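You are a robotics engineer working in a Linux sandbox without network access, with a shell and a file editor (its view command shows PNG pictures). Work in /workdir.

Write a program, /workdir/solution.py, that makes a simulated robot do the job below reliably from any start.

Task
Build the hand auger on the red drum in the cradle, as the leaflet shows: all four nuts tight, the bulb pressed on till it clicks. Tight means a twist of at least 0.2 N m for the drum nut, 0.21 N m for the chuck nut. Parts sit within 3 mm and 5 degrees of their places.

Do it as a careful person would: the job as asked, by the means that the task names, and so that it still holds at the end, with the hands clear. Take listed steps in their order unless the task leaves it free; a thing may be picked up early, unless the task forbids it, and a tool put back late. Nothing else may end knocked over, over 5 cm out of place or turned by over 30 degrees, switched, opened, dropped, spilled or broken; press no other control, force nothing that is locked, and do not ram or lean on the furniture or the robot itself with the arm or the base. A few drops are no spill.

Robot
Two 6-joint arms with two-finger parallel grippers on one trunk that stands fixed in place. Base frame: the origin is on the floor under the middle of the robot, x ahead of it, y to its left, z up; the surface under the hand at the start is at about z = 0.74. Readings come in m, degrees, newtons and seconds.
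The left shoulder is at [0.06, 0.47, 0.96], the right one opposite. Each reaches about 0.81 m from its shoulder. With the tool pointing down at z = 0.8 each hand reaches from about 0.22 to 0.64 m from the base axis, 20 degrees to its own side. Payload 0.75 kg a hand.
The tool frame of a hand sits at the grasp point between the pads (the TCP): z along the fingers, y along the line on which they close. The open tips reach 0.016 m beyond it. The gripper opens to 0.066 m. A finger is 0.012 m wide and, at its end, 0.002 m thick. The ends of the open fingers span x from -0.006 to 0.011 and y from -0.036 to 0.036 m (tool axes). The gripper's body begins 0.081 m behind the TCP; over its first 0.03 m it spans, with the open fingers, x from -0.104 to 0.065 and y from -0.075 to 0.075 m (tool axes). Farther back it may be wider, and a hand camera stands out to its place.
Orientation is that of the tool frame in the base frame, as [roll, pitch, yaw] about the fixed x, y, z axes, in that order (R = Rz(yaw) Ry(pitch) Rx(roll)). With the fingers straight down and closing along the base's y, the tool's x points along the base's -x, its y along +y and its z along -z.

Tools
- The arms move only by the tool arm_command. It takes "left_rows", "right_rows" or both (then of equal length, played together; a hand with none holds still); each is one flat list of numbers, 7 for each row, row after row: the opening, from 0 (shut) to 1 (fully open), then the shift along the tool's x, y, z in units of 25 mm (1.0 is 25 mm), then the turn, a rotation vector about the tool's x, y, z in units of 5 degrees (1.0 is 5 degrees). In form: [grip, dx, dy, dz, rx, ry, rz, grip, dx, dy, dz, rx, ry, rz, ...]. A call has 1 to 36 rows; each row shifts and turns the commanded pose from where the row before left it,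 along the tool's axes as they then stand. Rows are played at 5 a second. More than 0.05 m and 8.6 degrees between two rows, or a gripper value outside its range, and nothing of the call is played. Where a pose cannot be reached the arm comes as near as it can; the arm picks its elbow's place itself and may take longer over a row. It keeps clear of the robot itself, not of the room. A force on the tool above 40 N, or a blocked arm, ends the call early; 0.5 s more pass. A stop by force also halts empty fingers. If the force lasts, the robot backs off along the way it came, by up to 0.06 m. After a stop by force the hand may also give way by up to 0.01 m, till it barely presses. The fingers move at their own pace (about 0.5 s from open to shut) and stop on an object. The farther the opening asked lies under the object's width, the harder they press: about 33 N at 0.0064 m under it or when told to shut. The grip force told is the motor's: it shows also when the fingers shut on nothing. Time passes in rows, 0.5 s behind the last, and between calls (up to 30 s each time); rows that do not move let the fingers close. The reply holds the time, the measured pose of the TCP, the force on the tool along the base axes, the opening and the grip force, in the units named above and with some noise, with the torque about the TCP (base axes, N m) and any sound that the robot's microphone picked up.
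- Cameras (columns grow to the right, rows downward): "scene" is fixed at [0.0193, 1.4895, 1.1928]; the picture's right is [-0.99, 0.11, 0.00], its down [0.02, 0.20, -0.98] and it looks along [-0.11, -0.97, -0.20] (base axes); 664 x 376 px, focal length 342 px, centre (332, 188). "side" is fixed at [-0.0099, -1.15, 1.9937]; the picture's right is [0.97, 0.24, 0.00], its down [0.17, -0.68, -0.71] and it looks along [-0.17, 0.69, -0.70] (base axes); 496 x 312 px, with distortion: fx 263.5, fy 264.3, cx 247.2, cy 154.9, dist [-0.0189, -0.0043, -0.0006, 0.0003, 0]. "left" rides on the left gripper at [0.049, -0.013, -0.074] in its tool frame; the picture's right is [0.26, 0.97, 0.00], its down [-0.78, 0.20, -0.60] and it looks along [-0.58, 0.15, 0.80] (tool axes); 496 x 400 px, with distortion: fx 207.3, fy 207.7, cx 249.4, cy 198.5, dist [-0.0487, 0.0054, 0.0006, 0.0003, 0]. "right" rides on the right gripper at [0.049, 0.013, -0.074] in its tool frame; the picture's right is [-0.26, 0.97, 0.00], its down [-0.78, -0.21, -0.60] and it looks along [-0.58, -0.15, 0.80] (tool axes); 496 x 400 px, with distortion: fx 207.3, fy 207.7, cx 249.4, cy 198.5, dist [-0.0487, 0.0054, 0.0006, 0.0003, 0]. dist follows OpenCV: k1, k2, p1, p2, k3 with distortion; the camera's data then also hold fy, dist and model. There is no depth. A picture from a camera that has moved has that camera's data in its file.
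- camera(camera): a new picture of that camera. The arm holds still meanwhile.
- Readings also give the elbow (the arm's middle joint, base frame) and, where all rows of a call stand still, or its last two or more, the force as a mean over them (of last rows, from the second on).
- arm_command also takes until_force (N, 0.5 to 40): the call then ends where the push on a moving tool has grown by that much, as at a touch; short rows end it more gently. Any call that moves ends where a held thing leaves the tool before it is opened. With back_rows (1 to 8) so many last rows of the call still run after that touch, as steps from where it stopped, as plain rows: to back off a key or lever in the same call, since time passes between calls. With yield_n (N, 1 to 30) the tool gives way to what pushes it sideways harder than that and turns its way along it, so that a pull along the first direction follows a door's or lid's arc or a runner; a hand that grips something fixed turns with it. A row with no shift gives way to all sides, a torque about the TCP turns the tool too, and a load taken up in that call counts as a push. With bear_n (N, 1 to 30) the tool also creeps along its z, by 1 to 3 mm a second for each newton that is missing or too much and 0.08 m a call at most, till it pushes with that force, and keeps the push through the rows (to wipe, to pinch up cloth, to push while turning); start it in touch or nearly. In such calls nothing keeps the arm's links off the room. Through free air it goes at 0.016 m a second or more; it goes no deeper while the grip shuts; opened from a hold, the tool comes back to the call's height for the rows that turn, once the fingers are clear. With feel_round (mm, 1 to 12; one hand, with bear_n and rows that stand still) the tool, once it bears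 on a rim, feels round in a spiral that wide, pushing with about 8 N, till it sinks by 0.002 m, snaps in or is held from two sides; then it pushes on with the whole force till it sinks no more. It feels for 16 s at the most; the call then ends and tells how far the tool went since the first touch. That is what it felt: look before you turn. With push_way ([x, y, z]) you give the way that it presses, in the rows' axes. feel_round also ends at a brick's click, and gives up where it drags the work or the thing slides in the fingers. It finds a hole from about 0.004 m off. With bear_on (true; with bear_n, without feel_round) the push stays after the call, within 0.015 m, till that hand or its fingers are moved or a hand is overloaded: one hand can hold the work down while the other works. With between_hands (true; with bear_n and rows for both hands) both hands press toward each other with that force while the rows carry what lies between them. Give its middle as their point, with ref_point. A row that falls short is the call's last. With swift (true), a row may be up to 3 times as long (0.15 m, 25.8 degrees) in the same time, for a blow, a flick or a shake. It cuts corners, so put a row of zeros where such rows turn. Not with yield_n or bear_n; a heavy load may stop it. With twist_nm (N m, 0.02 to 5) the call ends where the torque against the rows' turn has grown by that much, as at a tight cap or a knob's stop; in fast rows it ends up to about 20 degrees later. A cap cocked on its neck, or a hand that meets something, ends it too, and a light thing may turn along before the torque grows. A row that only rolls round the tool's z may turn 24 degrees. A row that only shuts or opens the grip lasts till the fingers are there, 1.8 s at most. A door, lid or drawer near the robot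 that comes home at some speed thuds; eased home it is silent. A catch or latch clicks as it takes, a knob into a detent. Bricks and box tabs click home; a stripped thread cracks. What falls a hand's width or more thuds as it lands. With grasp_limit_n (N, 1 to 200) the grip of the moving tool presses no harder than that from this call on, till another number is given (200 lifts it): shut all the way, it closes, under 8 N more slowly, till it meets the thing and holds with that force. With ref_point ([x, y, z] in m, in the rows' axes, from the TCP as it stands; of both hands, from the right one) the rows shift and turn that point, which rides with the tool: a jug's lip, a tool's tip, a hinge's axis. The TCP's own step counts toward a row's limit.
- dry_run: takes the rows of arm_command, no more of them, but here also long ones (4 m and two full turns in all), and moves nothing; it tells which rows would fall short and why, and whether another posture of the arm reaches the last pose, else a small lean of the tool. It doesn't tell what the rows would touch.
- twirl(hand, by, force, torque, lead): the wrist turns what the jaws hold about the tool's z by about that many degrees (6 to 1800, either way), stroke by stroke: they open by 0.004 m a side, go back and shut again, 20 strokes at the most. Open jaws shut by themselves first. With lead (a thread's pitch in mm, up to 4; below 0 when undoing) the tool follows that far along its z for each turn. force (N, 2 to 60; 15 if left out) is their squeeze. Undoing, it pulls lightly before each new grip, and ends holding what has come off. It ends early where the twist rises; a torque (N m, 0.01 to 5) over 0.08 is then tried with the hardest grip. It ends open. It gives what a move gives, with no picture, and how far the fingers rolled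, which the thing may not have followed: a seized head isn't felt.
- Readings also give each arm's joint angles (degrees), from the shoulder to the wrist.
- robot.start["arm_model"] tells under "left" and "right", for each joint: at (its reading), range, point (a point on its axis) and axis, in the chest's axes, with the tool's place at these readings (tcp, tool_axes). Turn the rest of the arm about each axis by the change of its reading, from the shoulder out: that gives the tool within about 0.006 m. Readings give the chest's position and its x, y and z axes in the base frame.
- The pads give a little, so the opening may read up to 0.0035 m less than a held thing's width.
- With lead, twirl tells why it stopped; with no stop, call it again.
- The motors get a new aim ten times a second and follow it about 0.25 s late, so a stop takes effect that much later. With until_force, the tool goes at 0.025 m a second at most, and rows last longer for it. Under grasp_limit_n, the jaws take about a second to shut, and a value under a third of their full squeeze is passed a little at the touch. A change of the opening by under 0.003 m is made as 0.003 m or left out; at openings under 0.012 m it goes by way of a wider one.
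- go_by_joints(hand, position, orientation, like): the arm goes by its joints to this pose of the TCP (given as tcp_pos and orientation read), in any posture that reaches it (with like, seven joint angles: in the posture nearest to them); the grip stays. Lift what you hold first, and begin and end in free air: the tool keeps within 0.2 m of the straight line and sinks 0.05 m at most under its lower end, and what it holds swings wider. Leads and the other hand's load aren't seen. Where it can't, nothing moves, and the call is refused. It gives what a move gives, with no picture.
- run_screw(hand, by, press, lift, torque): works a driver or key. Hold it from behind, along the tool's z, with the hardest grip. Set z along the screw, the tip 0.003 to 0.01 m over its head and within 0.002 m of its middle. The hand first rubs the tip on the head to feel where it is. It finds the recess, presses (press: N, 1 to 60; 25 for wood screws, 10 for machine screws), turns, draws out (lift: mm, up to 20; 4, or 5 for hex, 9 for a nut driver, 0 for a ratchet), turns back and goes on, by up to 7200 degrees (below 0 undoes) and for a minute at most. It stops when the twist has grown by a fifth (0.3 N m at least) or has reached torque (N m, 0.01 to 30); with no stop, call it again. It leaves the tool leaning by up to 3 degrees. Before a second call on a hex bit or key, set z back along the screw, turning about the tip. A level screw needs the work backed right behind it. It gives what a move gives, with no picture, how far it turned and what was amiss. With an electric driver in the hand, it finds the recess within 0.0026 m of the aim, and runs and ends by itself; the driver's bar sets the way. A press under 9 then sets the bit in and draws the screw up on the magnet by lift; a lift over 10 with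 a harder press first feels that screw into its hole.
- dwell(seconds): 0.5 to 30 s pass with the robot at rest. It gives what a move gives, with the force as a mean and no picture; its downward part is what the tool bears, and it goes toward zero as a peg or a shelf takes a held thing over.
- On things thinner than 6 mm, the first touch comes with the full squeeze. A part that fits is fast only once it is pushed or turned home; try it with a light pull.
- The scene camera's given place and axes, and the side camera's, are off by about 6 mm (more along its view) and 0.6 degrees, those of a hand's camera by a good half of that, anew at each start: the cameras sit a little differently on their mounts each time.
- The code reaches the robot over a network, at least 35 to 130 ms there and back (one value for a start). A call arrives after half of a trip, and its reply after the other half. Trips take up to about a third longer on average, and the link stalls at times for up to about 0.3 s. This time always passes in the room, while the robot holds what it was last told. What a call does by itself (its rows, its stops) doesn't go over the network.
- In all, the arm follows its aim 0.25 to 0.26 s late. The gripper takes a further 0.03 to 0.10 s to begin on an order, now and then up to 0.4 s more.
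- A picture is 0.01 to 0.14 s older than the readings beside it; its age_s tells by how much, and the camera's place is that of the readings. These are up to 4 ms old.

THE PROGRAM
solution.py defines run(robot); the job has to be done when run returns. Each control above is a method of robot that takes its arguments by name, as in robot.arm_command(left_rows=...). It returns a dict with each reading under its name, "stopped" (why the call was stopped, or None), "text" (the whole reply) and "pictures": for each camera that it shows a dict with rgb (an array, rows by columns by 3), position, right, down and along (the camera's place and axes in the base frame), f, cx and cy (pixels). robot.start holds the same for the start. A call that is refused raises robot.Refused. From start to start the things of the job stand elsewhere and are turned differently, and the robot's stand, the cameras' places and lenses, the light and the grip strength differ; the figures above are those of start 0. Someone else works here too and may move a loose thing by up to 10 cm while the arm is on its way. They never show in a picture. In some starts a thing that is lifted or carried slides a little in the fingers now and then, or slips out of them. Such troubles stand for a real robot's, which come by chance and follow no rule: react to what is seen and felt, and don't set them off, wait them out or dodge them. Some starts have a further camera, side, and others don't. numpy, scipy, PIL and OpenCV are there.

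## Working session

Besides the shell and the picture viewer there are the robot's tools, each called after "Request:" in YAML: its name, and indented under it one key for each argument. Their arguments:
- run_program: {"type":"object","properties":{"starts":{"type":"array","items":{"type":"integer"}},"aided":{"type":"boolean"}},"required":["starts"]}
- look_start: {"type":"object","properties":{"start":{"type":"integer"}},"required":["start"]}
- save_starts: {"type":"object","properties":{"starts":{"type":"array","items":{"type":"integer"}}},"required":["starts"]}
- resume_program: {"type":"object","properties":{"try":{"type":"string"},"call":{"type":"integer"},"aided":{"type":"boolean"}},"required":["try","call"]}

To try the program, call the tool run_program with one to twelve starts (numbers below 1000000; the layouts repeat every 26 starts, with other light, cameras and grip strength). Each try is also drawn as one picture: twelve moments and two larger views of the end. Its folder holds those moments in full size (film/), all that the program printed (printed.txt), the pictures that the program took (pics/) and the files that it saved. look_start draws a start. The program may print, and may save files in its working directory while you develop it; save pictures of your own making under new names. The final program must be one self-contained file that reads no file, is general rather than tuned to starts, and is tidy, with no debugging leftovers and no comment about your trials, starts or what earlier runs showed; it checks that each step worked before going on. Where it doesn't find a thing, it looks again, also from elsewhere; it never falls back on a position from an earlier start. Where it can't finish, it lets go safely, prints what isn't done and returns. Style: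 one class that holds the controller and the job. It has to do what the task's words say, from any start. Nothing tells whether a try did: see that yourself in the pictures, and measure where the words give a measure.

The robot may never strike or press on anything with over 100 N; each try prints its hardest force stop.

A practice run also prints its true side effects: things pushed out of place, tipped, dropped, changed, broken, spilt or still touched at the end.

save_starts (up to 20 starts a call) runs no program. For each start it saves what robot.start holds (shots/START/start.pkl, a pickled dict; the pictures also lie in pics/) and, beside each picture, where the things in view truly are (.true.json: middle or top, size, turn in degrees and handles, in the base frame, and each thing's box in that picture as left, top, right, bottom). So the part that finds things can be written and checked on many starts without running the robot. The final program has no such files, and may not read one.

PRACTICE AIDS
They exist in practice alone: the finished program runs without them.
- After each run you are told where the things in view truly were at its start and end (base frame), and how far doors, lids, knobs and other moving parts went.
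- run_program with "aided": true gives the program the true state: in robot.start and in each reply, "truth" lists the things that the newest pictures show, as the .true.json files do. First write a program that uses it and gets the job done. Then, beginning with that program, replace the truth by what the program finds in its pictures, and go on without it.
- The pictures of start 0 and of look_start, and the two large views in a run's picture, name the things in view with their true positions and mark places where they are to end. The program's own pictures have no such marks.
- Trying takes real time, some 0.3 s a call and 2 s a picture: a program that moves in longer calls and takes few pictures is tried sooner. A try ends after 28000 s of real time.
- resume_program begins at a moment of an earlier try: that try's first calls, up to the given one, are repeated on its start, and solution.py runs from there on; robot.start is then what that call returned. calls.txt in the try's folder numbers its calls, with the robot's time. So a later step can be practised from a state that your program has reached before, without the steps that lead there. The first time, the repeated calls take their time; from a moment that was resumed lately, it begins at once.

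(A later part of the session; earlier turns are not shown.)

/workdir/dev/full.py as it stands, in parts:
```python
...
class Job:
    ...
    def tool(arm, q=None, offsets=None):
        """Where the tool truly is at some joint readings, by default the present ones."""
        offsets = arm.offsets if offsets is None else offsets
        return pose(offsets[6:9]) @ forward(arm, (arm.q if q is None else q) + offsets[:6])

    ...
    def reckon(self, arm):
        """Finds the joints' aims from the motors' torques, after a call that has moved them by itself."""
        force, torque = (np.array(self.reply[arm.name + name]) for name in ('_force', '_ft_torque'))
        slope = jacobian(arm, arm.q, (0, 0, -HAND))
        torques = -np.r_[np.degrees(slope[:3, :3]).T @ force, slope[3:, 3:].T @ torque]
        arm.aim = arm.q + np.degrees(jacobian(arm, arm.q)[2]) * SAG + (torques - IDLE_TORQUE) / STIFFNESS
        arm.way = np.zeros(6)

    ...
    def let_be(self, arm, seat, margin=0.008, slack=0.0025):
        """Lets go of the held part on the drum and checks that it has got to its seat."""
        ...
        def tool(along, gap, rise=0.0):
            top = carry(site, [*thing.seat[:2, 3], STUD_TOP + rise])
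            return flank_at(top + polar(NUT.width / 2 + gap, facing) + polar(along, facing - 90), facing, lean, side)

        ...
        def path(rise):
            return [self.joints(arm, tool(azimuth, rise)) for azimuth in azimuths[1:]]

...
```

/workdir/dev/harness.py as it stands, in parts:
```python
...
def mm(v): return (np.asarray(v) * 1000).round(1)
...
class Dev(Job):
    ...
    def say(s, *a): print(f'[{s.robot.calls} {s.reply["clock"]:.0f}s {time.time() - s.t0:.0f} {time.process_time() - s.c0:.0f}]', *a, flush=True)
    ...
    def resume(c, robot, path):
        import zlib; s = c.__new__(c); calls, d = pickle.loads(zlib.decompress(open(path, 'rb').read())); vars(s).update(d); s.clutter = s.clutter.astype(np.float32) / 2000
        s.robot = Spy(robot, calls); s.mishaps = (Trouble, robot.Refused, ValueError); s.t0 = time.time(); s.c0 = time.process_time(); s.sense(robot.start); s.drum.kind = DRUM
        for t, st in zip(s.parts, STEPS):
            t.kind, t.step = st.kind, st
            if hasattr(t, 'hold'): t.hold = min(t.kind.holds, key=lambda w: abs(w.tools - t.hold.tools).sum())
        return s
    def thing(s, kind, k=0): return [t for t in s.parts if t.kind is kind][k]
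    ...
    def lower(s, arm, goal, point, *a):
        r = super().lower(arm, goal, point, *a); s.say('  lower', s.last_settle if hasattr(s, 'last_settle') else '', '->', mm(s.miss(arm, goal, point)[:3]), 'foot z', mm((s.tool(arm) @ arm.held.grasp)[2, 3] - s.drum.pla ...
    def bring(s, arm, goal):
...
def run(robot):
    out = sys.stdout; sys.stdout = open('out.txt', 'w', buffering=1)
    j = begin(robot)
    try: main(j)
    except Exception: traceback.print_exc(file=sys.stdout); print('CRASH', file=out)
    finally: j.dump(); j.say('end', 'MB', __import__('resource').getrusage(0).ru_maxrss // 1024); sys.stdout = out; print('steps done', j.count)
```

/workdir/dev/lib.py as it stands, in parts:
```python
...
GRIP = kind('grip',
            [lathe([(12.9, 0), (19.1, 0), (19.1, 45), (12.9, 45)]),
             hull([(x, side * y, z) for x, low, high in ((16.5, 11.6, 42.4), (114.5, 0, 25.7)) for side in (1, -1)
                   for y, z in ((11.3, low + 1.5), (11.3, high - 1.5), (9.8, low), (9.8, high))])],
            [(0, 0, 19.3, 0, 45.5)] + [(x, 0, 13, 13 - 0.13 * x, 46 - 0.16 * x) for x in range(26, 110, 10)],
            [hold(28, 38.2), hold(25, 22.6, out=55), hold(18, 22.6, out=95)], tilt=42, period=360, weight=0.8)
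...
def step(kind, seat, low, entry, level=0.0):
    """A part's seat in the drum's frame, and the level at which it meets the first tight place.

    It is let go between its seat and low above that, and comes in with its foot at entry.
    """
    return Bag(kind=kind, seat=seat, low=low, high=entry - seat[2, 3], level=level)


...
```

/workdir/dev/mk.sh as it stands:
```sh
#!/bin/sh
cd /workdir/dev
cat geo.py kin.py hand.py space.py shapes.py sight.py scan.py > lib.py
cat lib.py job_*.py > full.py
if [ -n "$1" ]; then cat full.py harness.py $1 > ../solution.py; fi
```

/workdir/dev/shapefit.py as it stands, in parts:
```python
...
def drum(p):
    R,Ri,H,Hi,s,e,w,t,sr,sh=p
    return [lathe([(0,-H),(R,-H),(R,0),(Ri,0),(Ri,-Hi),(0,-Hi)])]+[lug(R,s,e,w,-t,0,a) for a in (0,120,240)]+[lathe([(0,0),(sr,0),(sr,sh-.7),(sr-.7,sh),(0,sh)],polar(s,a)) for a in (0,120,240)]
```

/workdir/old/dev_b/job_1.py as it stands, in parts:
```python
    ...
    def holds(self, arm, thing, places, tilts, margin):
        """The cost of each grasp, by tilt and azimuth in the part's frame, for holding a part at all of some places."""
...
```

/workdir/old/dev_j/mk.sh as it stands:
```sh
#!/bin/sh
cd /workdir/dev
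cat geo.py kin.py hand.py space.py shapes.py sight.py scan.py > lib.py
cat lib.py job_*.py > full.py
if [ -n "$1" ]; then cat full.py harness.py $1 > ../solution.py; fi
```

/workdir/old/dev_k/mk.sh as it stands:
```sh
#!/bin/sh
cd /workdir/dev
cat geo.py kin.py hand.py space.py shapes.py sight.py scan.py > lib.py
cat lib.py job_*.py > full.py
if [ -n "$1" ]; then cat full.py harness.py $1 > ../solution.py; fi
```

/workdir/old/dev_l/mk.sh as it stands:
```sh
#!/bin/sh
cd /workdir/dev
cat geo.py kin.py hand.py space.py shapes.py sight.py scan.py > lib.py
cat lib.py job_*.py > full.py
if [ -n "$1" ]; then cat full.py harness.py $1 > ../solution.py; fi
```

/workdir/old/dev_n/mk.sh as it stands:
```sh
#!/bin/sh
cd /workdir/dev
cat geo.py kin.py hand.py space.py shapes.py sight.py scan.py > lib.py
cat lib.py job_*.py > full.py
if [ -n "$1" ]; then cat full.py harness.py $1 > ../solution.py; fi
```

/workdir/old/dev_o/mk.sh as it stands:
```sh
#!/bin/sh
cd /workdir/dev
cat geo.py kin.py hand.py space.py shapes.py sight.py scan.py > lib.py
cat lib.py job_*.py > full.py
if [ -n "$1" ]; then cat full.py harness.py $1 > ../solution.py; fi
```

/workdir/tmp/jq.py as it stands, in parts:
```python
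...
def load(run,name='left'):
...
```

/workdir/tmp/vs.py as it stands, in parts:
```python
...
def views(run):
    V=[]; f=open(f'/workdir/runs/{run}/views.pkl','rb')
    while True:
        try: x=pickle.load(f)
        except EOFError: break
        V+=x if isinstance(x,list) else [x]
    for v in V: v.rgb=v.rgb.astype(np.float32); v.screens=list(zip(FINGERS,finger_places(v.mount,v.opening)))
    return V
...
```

```bash
cd /workdir; cat dev/job_1.py
```

```text
    # ------------------------------------------------------------ choosing grasps

    def stance(self, arm, paths, opening, space, tips=0.5 * MM, weight=0.0, push=0.0):
        """The cost of taking the tool through each of some rows of poses; it is endless where that cannot be done."""
        tools, points = paths.reshape(-1, 4, 4), hand_points(arm.side, opening)
        strains = strain(backward(arm, pose(-arm.offsets[6:9]) @ tools) - arm.offsets[:6], weight, push)
        costs, tip = strains.reshape(paths.shape[:2]).max(1), points[:, 2] >= -0.005
        for part, least, enough, price in ((points[~tip][::30], 2.5 * MM, 0, 0), (points[tip], tips, 0.004, 100),
                                           (points[~tip], 2.5 * MM, 0.014, 130)):
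            some = np.flatnonzero(costs < np.inf)
            if len(some):
                room = self.room(arm, paths[some].reshape(-1, 4, 4), part, space).reshape(len(some), -1).min(1)
                costs[some] += np.where(room < least, np.inf, price * np.maximum(enough - room, 0))
        return costs

    def grasp_costs(self, arm, way, places, wanted, space, margin=MARGIN):
        """The cost of each wanted grasp, by tilt and azimuth in the part's frame, for holding a part at all of some places."""
        wanted = wanted & way.clear & (abs((places[0] @ way.tools)[..., 2, 1]) < 0.2)
        costs = np.full(wanted.shape, np.inf)
        costs[wanted] = self.stance(arm, np.array(places) @ way.tools[wanted][:, None], way.width + margin, space, weight=way.weight)
        return costs

    def table_costs(self, way, place, wanted, space):
        """The grasp costs of both arms for a part on the table."""
        places = [pose(UP * rise) @ place for rise in (0, HOVER / 2, HOVER)]
        return np.array([self.grasp_costs(arm, way, places, mask, space) for arm, mask in zip(self.arms, wanted)])

    def least_cost(self, thing, place, space):
        """The cost of the best grasp of any sort for a part on the table."""
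        return min(self.table_costs(way, place, USUAL | (not upright(place)), space).min() for way in thing.kind.holds)

    def best_move(self, thing, way, starts, ends, target):
        """The cheapest arm and grasp for taking a part to a target, given the grasp costs at both ends."""
        later = (ends[:, :, None, :] + target.spin_cost(AZIMUTHS[None, :] - AZIMUTHS[:, None])).min(3)
        costs = starts + later + abs(TILTS - thing.kind.tilt)[:, None] / 30
        side, i, k = np.unravel_index(costs.argmin(), costs.shape)
        return Bag(cost=costs.min(), arm=self.arms[side], way=way, grasp=way.tools[i, k], target=target)

    def best_shift(self, thing, starts, rest, space):
        """The cheapest move of a part to another place on the table, given the grasp costs for each sort of hold."""
        moves = [self.best_move(thing, way, start, self.table_costs(way, rest.place, (start < np.inf).any(2, keepdims=True), space), rest)
                 for way, start in zip(thing.kind.holds, starts)]
        for k, move in enumerate(moves):
            move.cost += 2 + bool(k) + bool(move.way.aside)
        return min(moves, key=lambda move: move.cost)

    def plan(self, thing, goal, direct=True):
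        """The best next move that takes a part toward a goal: straight there, or by way of one or two places on the table."""
        holds, space, shifts = thing.kind.holds, self.space([thing]), []
        ends = np.array([self.grasp_costs(arm, holds[0], goal.places, USUAL[0], space, 0.004) for arm in self.arms])
        for graze in (0, 0.002):
            starts = [self.table_costs(way, thing.place, [True, True], space + np.float32(graze)) for way in holds]
            if np.min(starts) < np.inf:
                break
        best = self.best_move(thing, holds[0], starts[0], ends if direct else ends + np.inf, goal)
        for place in self.resting_places(thing, space) if best.cost > 4.5 and np.min(starts) < np.inf else ():
            move = self.best_shift(thing, starts, self.goal(thing, place, 0.0, HOVER), space)
            later = self.table_costs(holds[0], place, USUAL | (not upright(place)), space)
            move.onward = self.best_move(thing, holds[0], later, ends, goal).cost
            move.cost += min(move.onward, DEAD_END)
            best, shifts = min(best, move, key=lambda option: option.cost), shifts + [move]
            if best.cost < np.min(starts) + 5.5:
                break
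        lasts = sorted((move for move in shifts if move.onward < DEAD_END), key=lambda move: move.onward)[:5]
        for move in sorted(shifts, key=lambda move: move.cost) if best.cost > DEAD_END and lasts else ():
            later = [self.table_costs(way, move.target.place, [move.cost < np.inf] * 2, space) for way in holds]
            if any(self.best_shift(thing, later, last.target, space).cost < 10 for last in lasts):
                return move
        return best

    @staticmethod
    def goal(thing, place, low, high):
        """A place for a part, reached from between two heights above it, with the cost of its being turned there."""
        period = (thing.kind.period or 5) if upright(place) else 360
        return Bag(place=place, places=[pose(UP * rise) @ place for rise in (low, high)],
                   spin_cost=lambda turned: np.where(abs(wrap(turned, period)) < 2.5, 0.0, np.inf))

    def resting_places(self, thing, space):
        """Clear places, all within the table's edge, where both hands get at a part, the best first."""
        radius, body = thing.kind.posts[0, 2], post_points(thing.kind.posts)
        inland, spots = distance_transform_edt(self.table)[..., None] * GRID_STEP, SPOTS[::5, ::5].reshape(-1, 3) + UP * TABLE
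        room, far = gaps(space, spots) - radius, np.max([np.linalg.norm((spots - arm.shoulder)[:, :2], axis=1) for arm in self.arms], 0)
        fit_for_use = (room > 0.022) & (far < 0.75) & (gaps(inland, spots) > radius + 0.03) & (spots[:, 0] > 0.28)
        spots = spots[fit_for_use][np.argsort((10 * np.maximum(far, 0.52) - 30 * room)[fit_for_use])]
        yaws = (-60, 120, -30, 150, 60, -120, 0, 180, 90, -90) if thing.kind.period == 360 else (0,)
        ways, ranked = [(pose(rotation=turn('z', yaw)), range(4)) for yaw in yaws], []
        if not upright(thing.place):
            ways += [(pose(UP * radius, turn('z', yaw) @ turn('y', 90)), range(4, 6)) for yaw in (140, -40, -140)]
        for rest, ranks in ways:
            points = spots[:, None] + carry(rest, body)
            left = spots[(gaps(space, points).min(1) > 0.011) & (gaps(inland, points).min(1) > 0.008)]
            for rank in ranks:
                ranked += [(rank, pose(spot) @ rest) for spot in left[:1]]
                left = left[np.linalg.norm(left - left[:1], axis=1) > 0.05]
        return [place for _, place in sorted(ranked, key=lambda pair: pair[0])]

    # ------------------------------------------------------------ handling parts

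    @staticmethod
    def confirm(thing, views, reach, least):
        """Fits a part's place to the views of the hand that is about to grip it; tells whether the last one shows it there."""
        found = refine(thing.kind, thing.place, views, reach)
        if found.scores[-1] > least:
            thing.place = found.place
        return found.scores[-1] > least

    @staticmethod
    def regrasped(thing, change):
        """The motion, in the tool's frame, of a held part that shifts and turns between the pads."""
        pivot = pose(thing.hold.pad)
        return nudged(pivot, change) @ inverse(pivot)

    @staticmethod
    def slip(thing, one, other):
        """How far two grasps of a part differ; a degree counts as half a millimetre."""
        return np.linalg.norm(carry(other @ inverse(one), thing.hold.pad) - thing.hold.pad) + apart(one, other)[1] * 0.5 * MM

    def fit_grasp(self, arm, shots):
        """Fits how the held part sits in the fingers, also where it has slid, swung or spun in them; tells how far it has.

        Each shot is a view, the tool's pose in its camera's frame, and what else may hide the part there.
        """
        thing, down = arm.held, -self.tool(arm)[2, :3] * [1, 0, 1]

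        def items(grasp):
            return [(view, thing.kind.shape, eye @ grasp, screens) for view, eye, screens in shots]

        def promise(grasp):
            return np.mean([edge_score(item[0], contour(*item, 4)) for item in items(grasp)]) - 5 * self.slip(thing, thing.taken, grasp)

        def fitted(grasp):
            found = fit(lambda x: items(self.regrasped(thing, x) @ grasp),
                        [1.5 * MM, 0.5 * MM, 1.5 * MM, 0.7, 1.5, 0.7], (5, 4, 3, 2, 1.5, 1.5))
            grasp = self.regrasped(thing, found.x) @ grasp
            return Bag(score=max(found.scores), grasp=grasp, merit=found.score - 5 * self.slip(thing, thing.taken, grasp))

        def bettered(best, guesses, gain):
            other = max(map(fitted, sorted(guesses, key=promise)[-3:]), key=lambda found: found.merit)
            return other if other.merit > best.merit + gain and other.score > CLEARLY else best

        best = fitted(thing.grasp)
        if best.score < 0.75 and not thing.kind.period:
            best = bettered(best, [self.regrasped(thing, np.r_[0, 0, 0, tip * np.cross(down, [0, 1, 0]) + [0, swing, 0]]) @ best.grasp
                                   for tip, swing in product(range(-16, 17, 4), range(-12, 13, 4))], 0.1)
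        if best.score < 0.7:
            best = bettered(best, [self.regrasped(thing, np.r_[down * slide * MM, 0, swing, 0]) @ thing.grasp
                                   for slide, swing in product(range(-20, 21 if best.score > 0.4 else 45, 2), range(-24, 25, 4))], 0.08)
        if thing.kind.period:
            best = bettered(best, [best.grasp @ pose(rotation=turn('z', yaw)) for yaw in np.arange(-15, 16, 1.5)], 0.01)
        moved, thing.grasp, thing.score = self.slip(thing, thing.grasp, best.grasp), best.grasp, best.score
        return moved

    def gauge_grasp(self, arm):
        view = self.look(arm)
        return self.fit_grasp(arm, [(view, inverse(view.mount), view.screens)])

    def pick(self, thing, move, least):
        """Grips a part and lifts it; tells whether it was still where it had been seen, by some least score of its edges."""
        arm, way, grasp = move.arm, move.way, move.grasp
        self.park(self.other(arm))
        self.set_grip(arm, way.width + MARGIN, 0)
        self.travel(arm, pose(UP * HOVER) @ thing.place @ grasp)
        views = [self.look(arm)]
        if not self.confirm(thing, views, 0.007, least):
            return False
        self.line(arm, pose(UP * (0.008 if way.aside else 0.004)) @ thing.place @ grasp, 0.01)
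        views.append(self.look(arm))
        if not self.confirm(thing, views, 0.003, least):
            self.lift(arm, HOVER)
            return False
        self.settle(arm, thing.place @ grasp, way.pad, MM, MM, 4)
        thing.hold, thing.grasp = way, inverse(self.tool(arm)) @ thing.place
        thing.grasp[1, 3] -= carry(thing.grasp @ grasp, way.pad)[1]
        thing.taken = thing.grasp
        self.set_grip(arm, 0, 4)
        if abs(arm.opening - way.width + MM) < 0.004:
            arm.held = thing
        else:
            self.set_grip(arm, way.width + MARGIN)
        self.lift(arm, 0.03, 0.008)
        moved = self.gauge_grasp(arm) if arm.held else 0.0
        if arm.held and (thing.score < 0.8 * least or moved > 0.025):
            thing.grasp = thing.taken
            self.stand(arm, thing.place)
        elif moved > 0.01:
            self.put_back(arm)
        return bool(arm.held)

    def bring(self, arm, goal):
        """Carries the held part to above a goal, turned as suits the arm; tells by how much it is turned."""
        thing, turns = arm.held, pose(rotation=np.array([turn('z', azimuth) for azimuth in AZIMUTHS]))
        for _ in range(3):
            paths = np.array(goal.places) @ (turns @ inverse(thing.grasp))[:, None]
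            costs = goal.spin_cost(AZIMUTHS) + self.stance(arm, paths, thing.hold.width + 0.004, self.space(), -2 * MM, thing.kind.weight)
            if costs.min() == np.inf:
                break
            self.travel(arm, paths[costs.argmin(), 1], 0.028)
            if self.gauge_grasp(arm) < 0.005:
                return turns[costs.argmin()]
        raise Trouble(f'the {thing.kind.name} sits badly in the fingers')

    def lower(self, arm, goal, point, stage=0.015):
        """Lowers the tool upright onto a pose in stages; tells how far above it something stopped it."""
        above = -self.miss(arm, goal, point)[2]
        while above > MM:
            aim = above - stage if above > 1.3 * stage else 0
            path = self.straight(arm, pose(UP * above) @ goal, pose(UP * aim) @ goal, stage / 3)
            self.follow(arm, path, gain=0)
            start, above = above, -self.miss(arm, goal, point)[2]
            if aim == 0 or above - aim > max(4 * MM, 0.4 * (start - aim)):
                break
            self.rebase(arm, path[-1], 0.5)
        return above

    def release(self, arm, place, margin=0.008):
        """Lets go of the held part, which is now at a place, and lifts the hand off it."""
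        thing, arm.held = arm.held, None
        thing.place = place
        self.drive(arm, [(arm.q, 0.0)])
        self.set_grip(arm, thing.hold.width + margin)
        self.lift(arm, 0.035)

    def stand(self, arm, place):
        """Lowers the held part onto the table, and lets go of it."""
        for _ in range(3):
            if self.lower(arm, pose(-UP * 0.007) @ place @ inverse(arm.held.grasp), arm.held.hold.pad, 0.012) < 0.016:
                break
        self.release(arm, place)

    def put_back(self, arm, cost=lambda place: 0):
        """Stands the held part where it was taken from, or else in another clear place; costly places come last."""
        thing = arm.held
        for place in sorted([thing.place] + self.resting_places(thing, self.space()), key=cost):
            try:
                return self.stand(arm, place @ self.bring(arm, self.goal(thing, place, 0.0, HOVER)))
            except Trouble:
                if not arm.held:
                    raise
        place = self.tool(arm) @ thing.grasp
        self.travel(arm, pose(thing.place[:3, 3] + UP * HOVER - place[:3, 3]) @ self.tool(arm), 0.028)
        return self.stand(arm, pose(thing.place[:3, 3], place[:3, :3]))

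    def fetch(self, thing, goal, direct=True):
        """Gets a part into the fingers of an arm that can take it to a goal, by way of the table where it must.

        If it is not to go there directly, it is only moved to a better place.
        """
        for attempt in range(7):
            self.find(thing)
            move = self.plan(thing, goal, direct)
            if move.cost == np.inf and not direct:
                break
            if move.cost == np.inf:
                self.rake_out(thing)
            elif self.pick(thing, move, 0.8 * thing.kind.least / (1 + attempt / 3)):
                if move.target is not goal:
                    self.put_back(move.arm, lambda place: np.linalg.norm(place - move.target.place) + 9 * (place is thing.place))
                if move.target is goal or not direct:
                    return move.arm
        raise Trouble(f'the {thing.kind.name} could not be picked up')

    def plan_rake(self, thing, rake):
        """The cost of the best stroke of the pistol grip's handle that frees a part, the grip's places on it and the part's last."""
        space, best, ends = self.space([thing, rake]), (np.inf, [], None), {}
        *middle, radius, foot, _ = posts_of(thing.kind, thing.place)[0]
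        start, body = np.array([*middle, min(foot, thing.place[2, 3])]), post_points(GRIP.posts)
        for arm, way, bend, face in product(self.arms, range(0, 360, 5), (0, -1.5, 1.5, -3, 3), RAKE_FACES):
            step, costs, places, room = pose([0.01, 0, 0], turn('z', bend)), np.where(USUAL[0], 0.0, np.inf), [], 0.008
            spot = pose(start, turn('z', way)) @ inverse(step)
            while len(places) < 18 and (len(places) < 2 or gaps(space, spot[:3, 3] + UP * 0.004) > radius - 0.005):
                places.append(spot @ pose([-radius, 0, MM]) @ face)
                room = min(room, gaps(space, carry(places[-1], body)).min())
                costs = np.maximum(costs, self.grasp_costs(arm, GRIP.holds[0], places[-1:], (costs < np.inf) & (room > 0), space, 0.004))
                if costs.min() == np.inf:
                    break
                end, cell = pose(spot[:3, 3] - start) @ thing.place, tuple(spot[:2, 3].round(2))
                if cell not in ends:
                    ends[cell] = self.least_cost(thing, end, space)
                best = min(best, (ends[cell] + costs.min() - 200 * room, list(places), end), key=lambda stroke: stroke[0])
                spot = spot @ step
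        return best

    def rake_out(self, thing):
        """Pushes a small part that the fingers cannot get at into the open, with the handle of the pistol grip."""
        rake = next(part for part in self.parts if part.kind is GRIP)
        cost, places, end = self.plan_rake(thing, rake) if rake.seat is None and thing.kind.bulk < GRIP.bulk else (np.inf, [], None)
        if cost == np.inf:
            raise Trouble(f'there is no way to grip the {thing.kind.name}')
        goal = self.goal(rake, places[0], 0.0, 0.03)
        goal.places += places[1:]
        arm = self.fetch(rake, goal)
        self.bring(arm, goal)
        shift = pose((self.inspect(arm).site - self.drum.place)[:3, 3])
        tools = [shift @ place @ inverse(rake.grasp) for place in places]
        self.line(arm, pose(UP * 0.003) @ tools[0], 0.01)
        self.settle(arm, tools[0], carry(rake.grasp, [0.1, 0, 0]), MM, MM, 3)
        for tool in tools[1:] + tools[-3:0:-2] + [tools[0], pose(UP * 0.03) @ tools[0]]:
            self.line(arm, tool, 0.006)
        thing.place, space = end, self.space([thing])
        self.put_back(arm, lambda place: max(self.least_cost(thing, end, stamp(space.copy(), posts_of(GRIP, place))), 3))

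    def hemmed_in(self, thing, earlier):
        """Whether a part will be hard to grip once some earlier ones are built in."""
        space = self.space([thing, *earlier])
        for part in earlier:
            stamp(space, posts_of(part.kind, self.drum.place @ part.step.seat))
        return self.table_costs(thing.kind.holds[0], thing.place, [True, True], space).min() > 4

    def gather(self):
        """Moves the small parts that will be hard to get at later to better places, as far as that can be done now."""
        loose = [thing for thing in self.parts if thing.seat is None]
        for k, thing in enumerate(loose):
            if thing.kind.bulk < COIL.bulk and thing.place is not None and self.hemmed_in(thing, loose[:k]):
                try:
                    self.fetch(thing, self.target(thing), False)
                except Trouble:
                    self.recover()
```

```bash
cd /workdir; cat > dev/e18.py <<'EOF'
def begin(robot):
    j = Dev.resume(robot, '/workdir/runs/059_start183/state_11.pkl')
    f = open('/workdir/runs/059_start183/views.pkl', 'rb'); V = {}
    try:
        while True:
            v = pickle.load(f)
            if 970 < v.n < 999: V[v.n] = v
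    except EOFError: pass
    j.V = V; j.robot.calls = 989
    return j
def main(j):
    arm = j.arms[0]; g = j.thing(GRIP); v = j.V[979]
    g.hold = GRIP.holds[0]; g.grasp = g.taken = v.held[1]; g.score = 0.7; arm.held = g; arm.grip = 0.0; arm.parked = False
    j.arms[1].parked = False; j.arms[1].grip = 1.0
    for a in j.arms: j.reckon(a)
    g.place = dict(v.things)['grip']
    j.say('held at', mm((j.tool(arm) @ g.grasp)[:3, 3] - j.drum.place[:3, 3]))
    j.let_be(arm, g.step.seat, slack=0.003)
    j.say('seated', mm(g.seat[:3, 3]))
    j.count, j.upto = 13, 14
    j.run()
EOF
sed -i "s/'foot z', mm((s.tool(arm) @ arm.held.grasp)\[2, 3\] - s.drum.place\[2, 3\])/'foot z', arm.held and mm((s.tool(arm) @ arm.held.grasp)[2, 3] - s.drum.place[2, 3])/" dev/harness.py; grep -n "foot z" dev/harness.py | cut -c1-260; sh dev/mk.sh e18.py; python -c "
import pickle,sys
sys.path.insert(0,'.')
f=open('runs/059_start183/views.pkl','rb')
while True:
    v=pickle.load(f)
    if v.n==979: print(v.arm, v.held, [t[0] for t in v.things]); break
"; tail -3 tmp/mock1/out.txt; cat tmp/mock1.log
```

```text
104:        r = super().lower(arm, goal, point, *a); s.say('  lower', s.last_settle if hasattr(s, 'last_settle') else '', '->', mm(s.miss(arm, goal, point)[:3]), 'foot z', arm.held and mm((s.tool(arm) @ arm.held.grasp)[2, 3] - s.drum.place[2, 3]), 'F', s.reply
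right None ['drum', 'coil', 'cover', 'nut', 'nut', 'nut', 'ring', 'grip', 'collet', 'chuck', 'bulb']
[0 0s 0 0] ===== 00prepare
[27 38s 6 7] drum  (array([527.1, 150.1, 803. ]), np.float64(-0.01)) 3
```

```bash
cd /workdir; sed -i 's/v = j.V\[979\]/v = j.V[978]/' dev/e18.py; sh dev/mk.sh e18.py; python -c "
import pickle,sys
f=open('runs/059_start183/views.pkl','rb')
while True:
    v=pickle.load(f)
    if v.n==978: print(v.arm, v.held, [t[0] for t in v.things]); break
"
```

```text
left ('grip', array([[-5.89533476e-01, -1.03981551e-01, -8.01023169e-01,
         2.35142244e-02],
       [-1.77538459e-01,  9.84109544e-01,  2.91580570e-03,
        -1.92568674e-04],
       [ 7.87991355e-01,  1.43931384e-01, -5.98626244e-01,
         2.32794743e-02],
       [ 0.00000000e+00,  0.00000000e+00,  0.00000000e+00,
         1.00000000e+00]])) ['drum', 'coil', 'cover', 'nut', 'nut', 'nut', 'ring', 'grip', 'collet', 'chuck', 'bulb']
```

Request:
resume_program:
  try: "059_start183"
  call: 989

```text
start 183: the program ran to its end; ended at 2310 s after 27 calls; force stops 0; side effects: none; picture: runs/060_start183/film.png
truly, at the start (base frame, m): cable coil middle [0.616, 0.353, 0.838], turned 90.0 degrees; drum cover middle [0.421, 0.361, 0.804], turned -60.0 degrees; thrust ring middle [0.462, -0.199, 0.744], turned 82.0 degrees; pistol grip middle [0.592, -0.063, 0.763], turned 100.0 degrees; cable collet middle [0.543, -0.157, 0.747], turned -8.0 degrees; drum nut middle [0.648, 0.072, 0.747], turned -8.0 degrees; drum nut middle [0.391, -0.172, 0.747], turned 112.0 degrees; drum nut middle [0.336, -0.197, 0.747], turned 145.0 degrees; chuck nut middle [0.406, 0.197, 0.758], turned -29.0 degrees; auger bulb middle [0.396, 0.095, 0.763], turned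 -136.0 degrees; auger parts board middle [0.4, -0.065, 0.749], turned -90.0 degrees; thick washer middle [0.407, -0.269, 0.758], turned -90.0 degrees; short sleeve middle [0.467, -0.269, 0.762], turned -90.0 degrees; auger drum middle [0.538, 0.15, 0.787], turned -90.0 degrees; thick washer middle [0.407, -0.323, 0.758], turned -90.0 degrees; short sleeve middle [0.467, -0.323, 0.762], turned -90.0 degrees
truly, at the end (base frame, m): cable coil middle [0.526, 0.15, 0.882], turned 54.0 degrees; drum cover middle [0.519, 0.16, 0.866], turned 28.0 degrees; thrust ring middle [0.525, 0.149, 0.862], turned 86.0 degrees; pistol grip middle [0.506, 0.105, 0.889], turned -114.0 degrees; drum nut middle [0.481, 0.079, 0.814], turned -74.0 degrees; drum nut middle [0.486, 0.222, 0.814], turned 10.0 degrees; chuck nut middle [0.406, 0.197, 0.758], turned -29.0 degrees; auger bulb middle [0.396, 0.095, 0.763], turned -136.0 degrees; thumb nut middle [0.407, -0.431, 0.756], turned -90.0 degrees; thumb nut middle [0.407, -0.377, 0.756], turned -90.0 degrees; long sleeve middle [0.467, -0.431, 0.766], turned -90.0 degrees; long sleeve middle [0.467, -0.377, 0.766], turned -90.0 degrees; thick washer middle [0.407, -0.323, 0.758], turned -90.0 degrees; sleeve board middle [0.435, -0.35, 0.751], turned -90.0 degrees; short sleeve middle [0.467, -0.323, 0.762], turned -90.0 degrees; thick washer middle [0.407, -0.269, 0.758], turned -90.0 degrees
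steps done 14
```

```bash
cd /workdir; cat runs/060_start183/out.txt | cut -c1-220; tail -5 tmp/mock1/out.txt | cut -c1-200; cat tmp/mock1.log
```

```text
[989 2255s 0 0] held at [-0.  -2.7 92.5]
[998 2267s 11 0]   lower [-0.3  0.1 -0.3] -> [-1.   1.7 -6. ] foot z None F [4.3, -0.3, 6.4]
[999 2268s 14 0]   lower [-0.3  0.1 -0.3] -> [-0.9  2.5 -5.7] foot z None F [9.0, -2.4, 8.8]
[1004 2283s 25 2]   inspect [ 0.  -0.8  0.9] [-0.2  0.1 -1.8] cable [0.3 0.5] [0.8  0.76 0.67] seat 63.9 -100.79 None
[1004 2283s 25 2] seated [ 0.  0. 63.]
[1004 2283s 25 2] ===== 13swing_handle grip
[1006 2287s 29 3]   inspect [-0.5 -1.6  1.9] [ 0.   0.2 -1.7] cable [0.1 0.4] [0.81 0.66 0.83] seat 64.0 -96.37 None
[1006 2287s 29 4]   plan swing left from -96.37 by -14.63
[1013 2302s 42 5]   inspect [-0.7 -1.5  1.2] [ 0.1  0.4 -1.7] cable [0.  0.2] [0.83 0.44 0.86] seat 63.7 -112.63 None
[1013 2302s 42 5] MARK 13
The auger is built.
[1013 2302s 42 5] recover  [None, None]
[1016 2310s 45 5] end MB 206
[973 2092s 217 249] ===== 18swing_handle grip
[976 2099s 218 250]   inspect [ 0.1  0.1 -0. ] [-0. -0.  0.] cable [-0. -0.] [0.82 1.   0.96] seat 63.7 -111.32 None
[976 2099s 218 250] MARK 18
The auger is built.
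[976 2099s 218 250] recover  [None, None]
1 steps 19 clock 2106 ['[77 149s 81 86] recover the nut could not be picked up [None, None]\n', '[109 207s 89 95] recover the nut could not be picked up [None, None]\n', '[976 2099s 218 250] recover  [None, None]\n']
```

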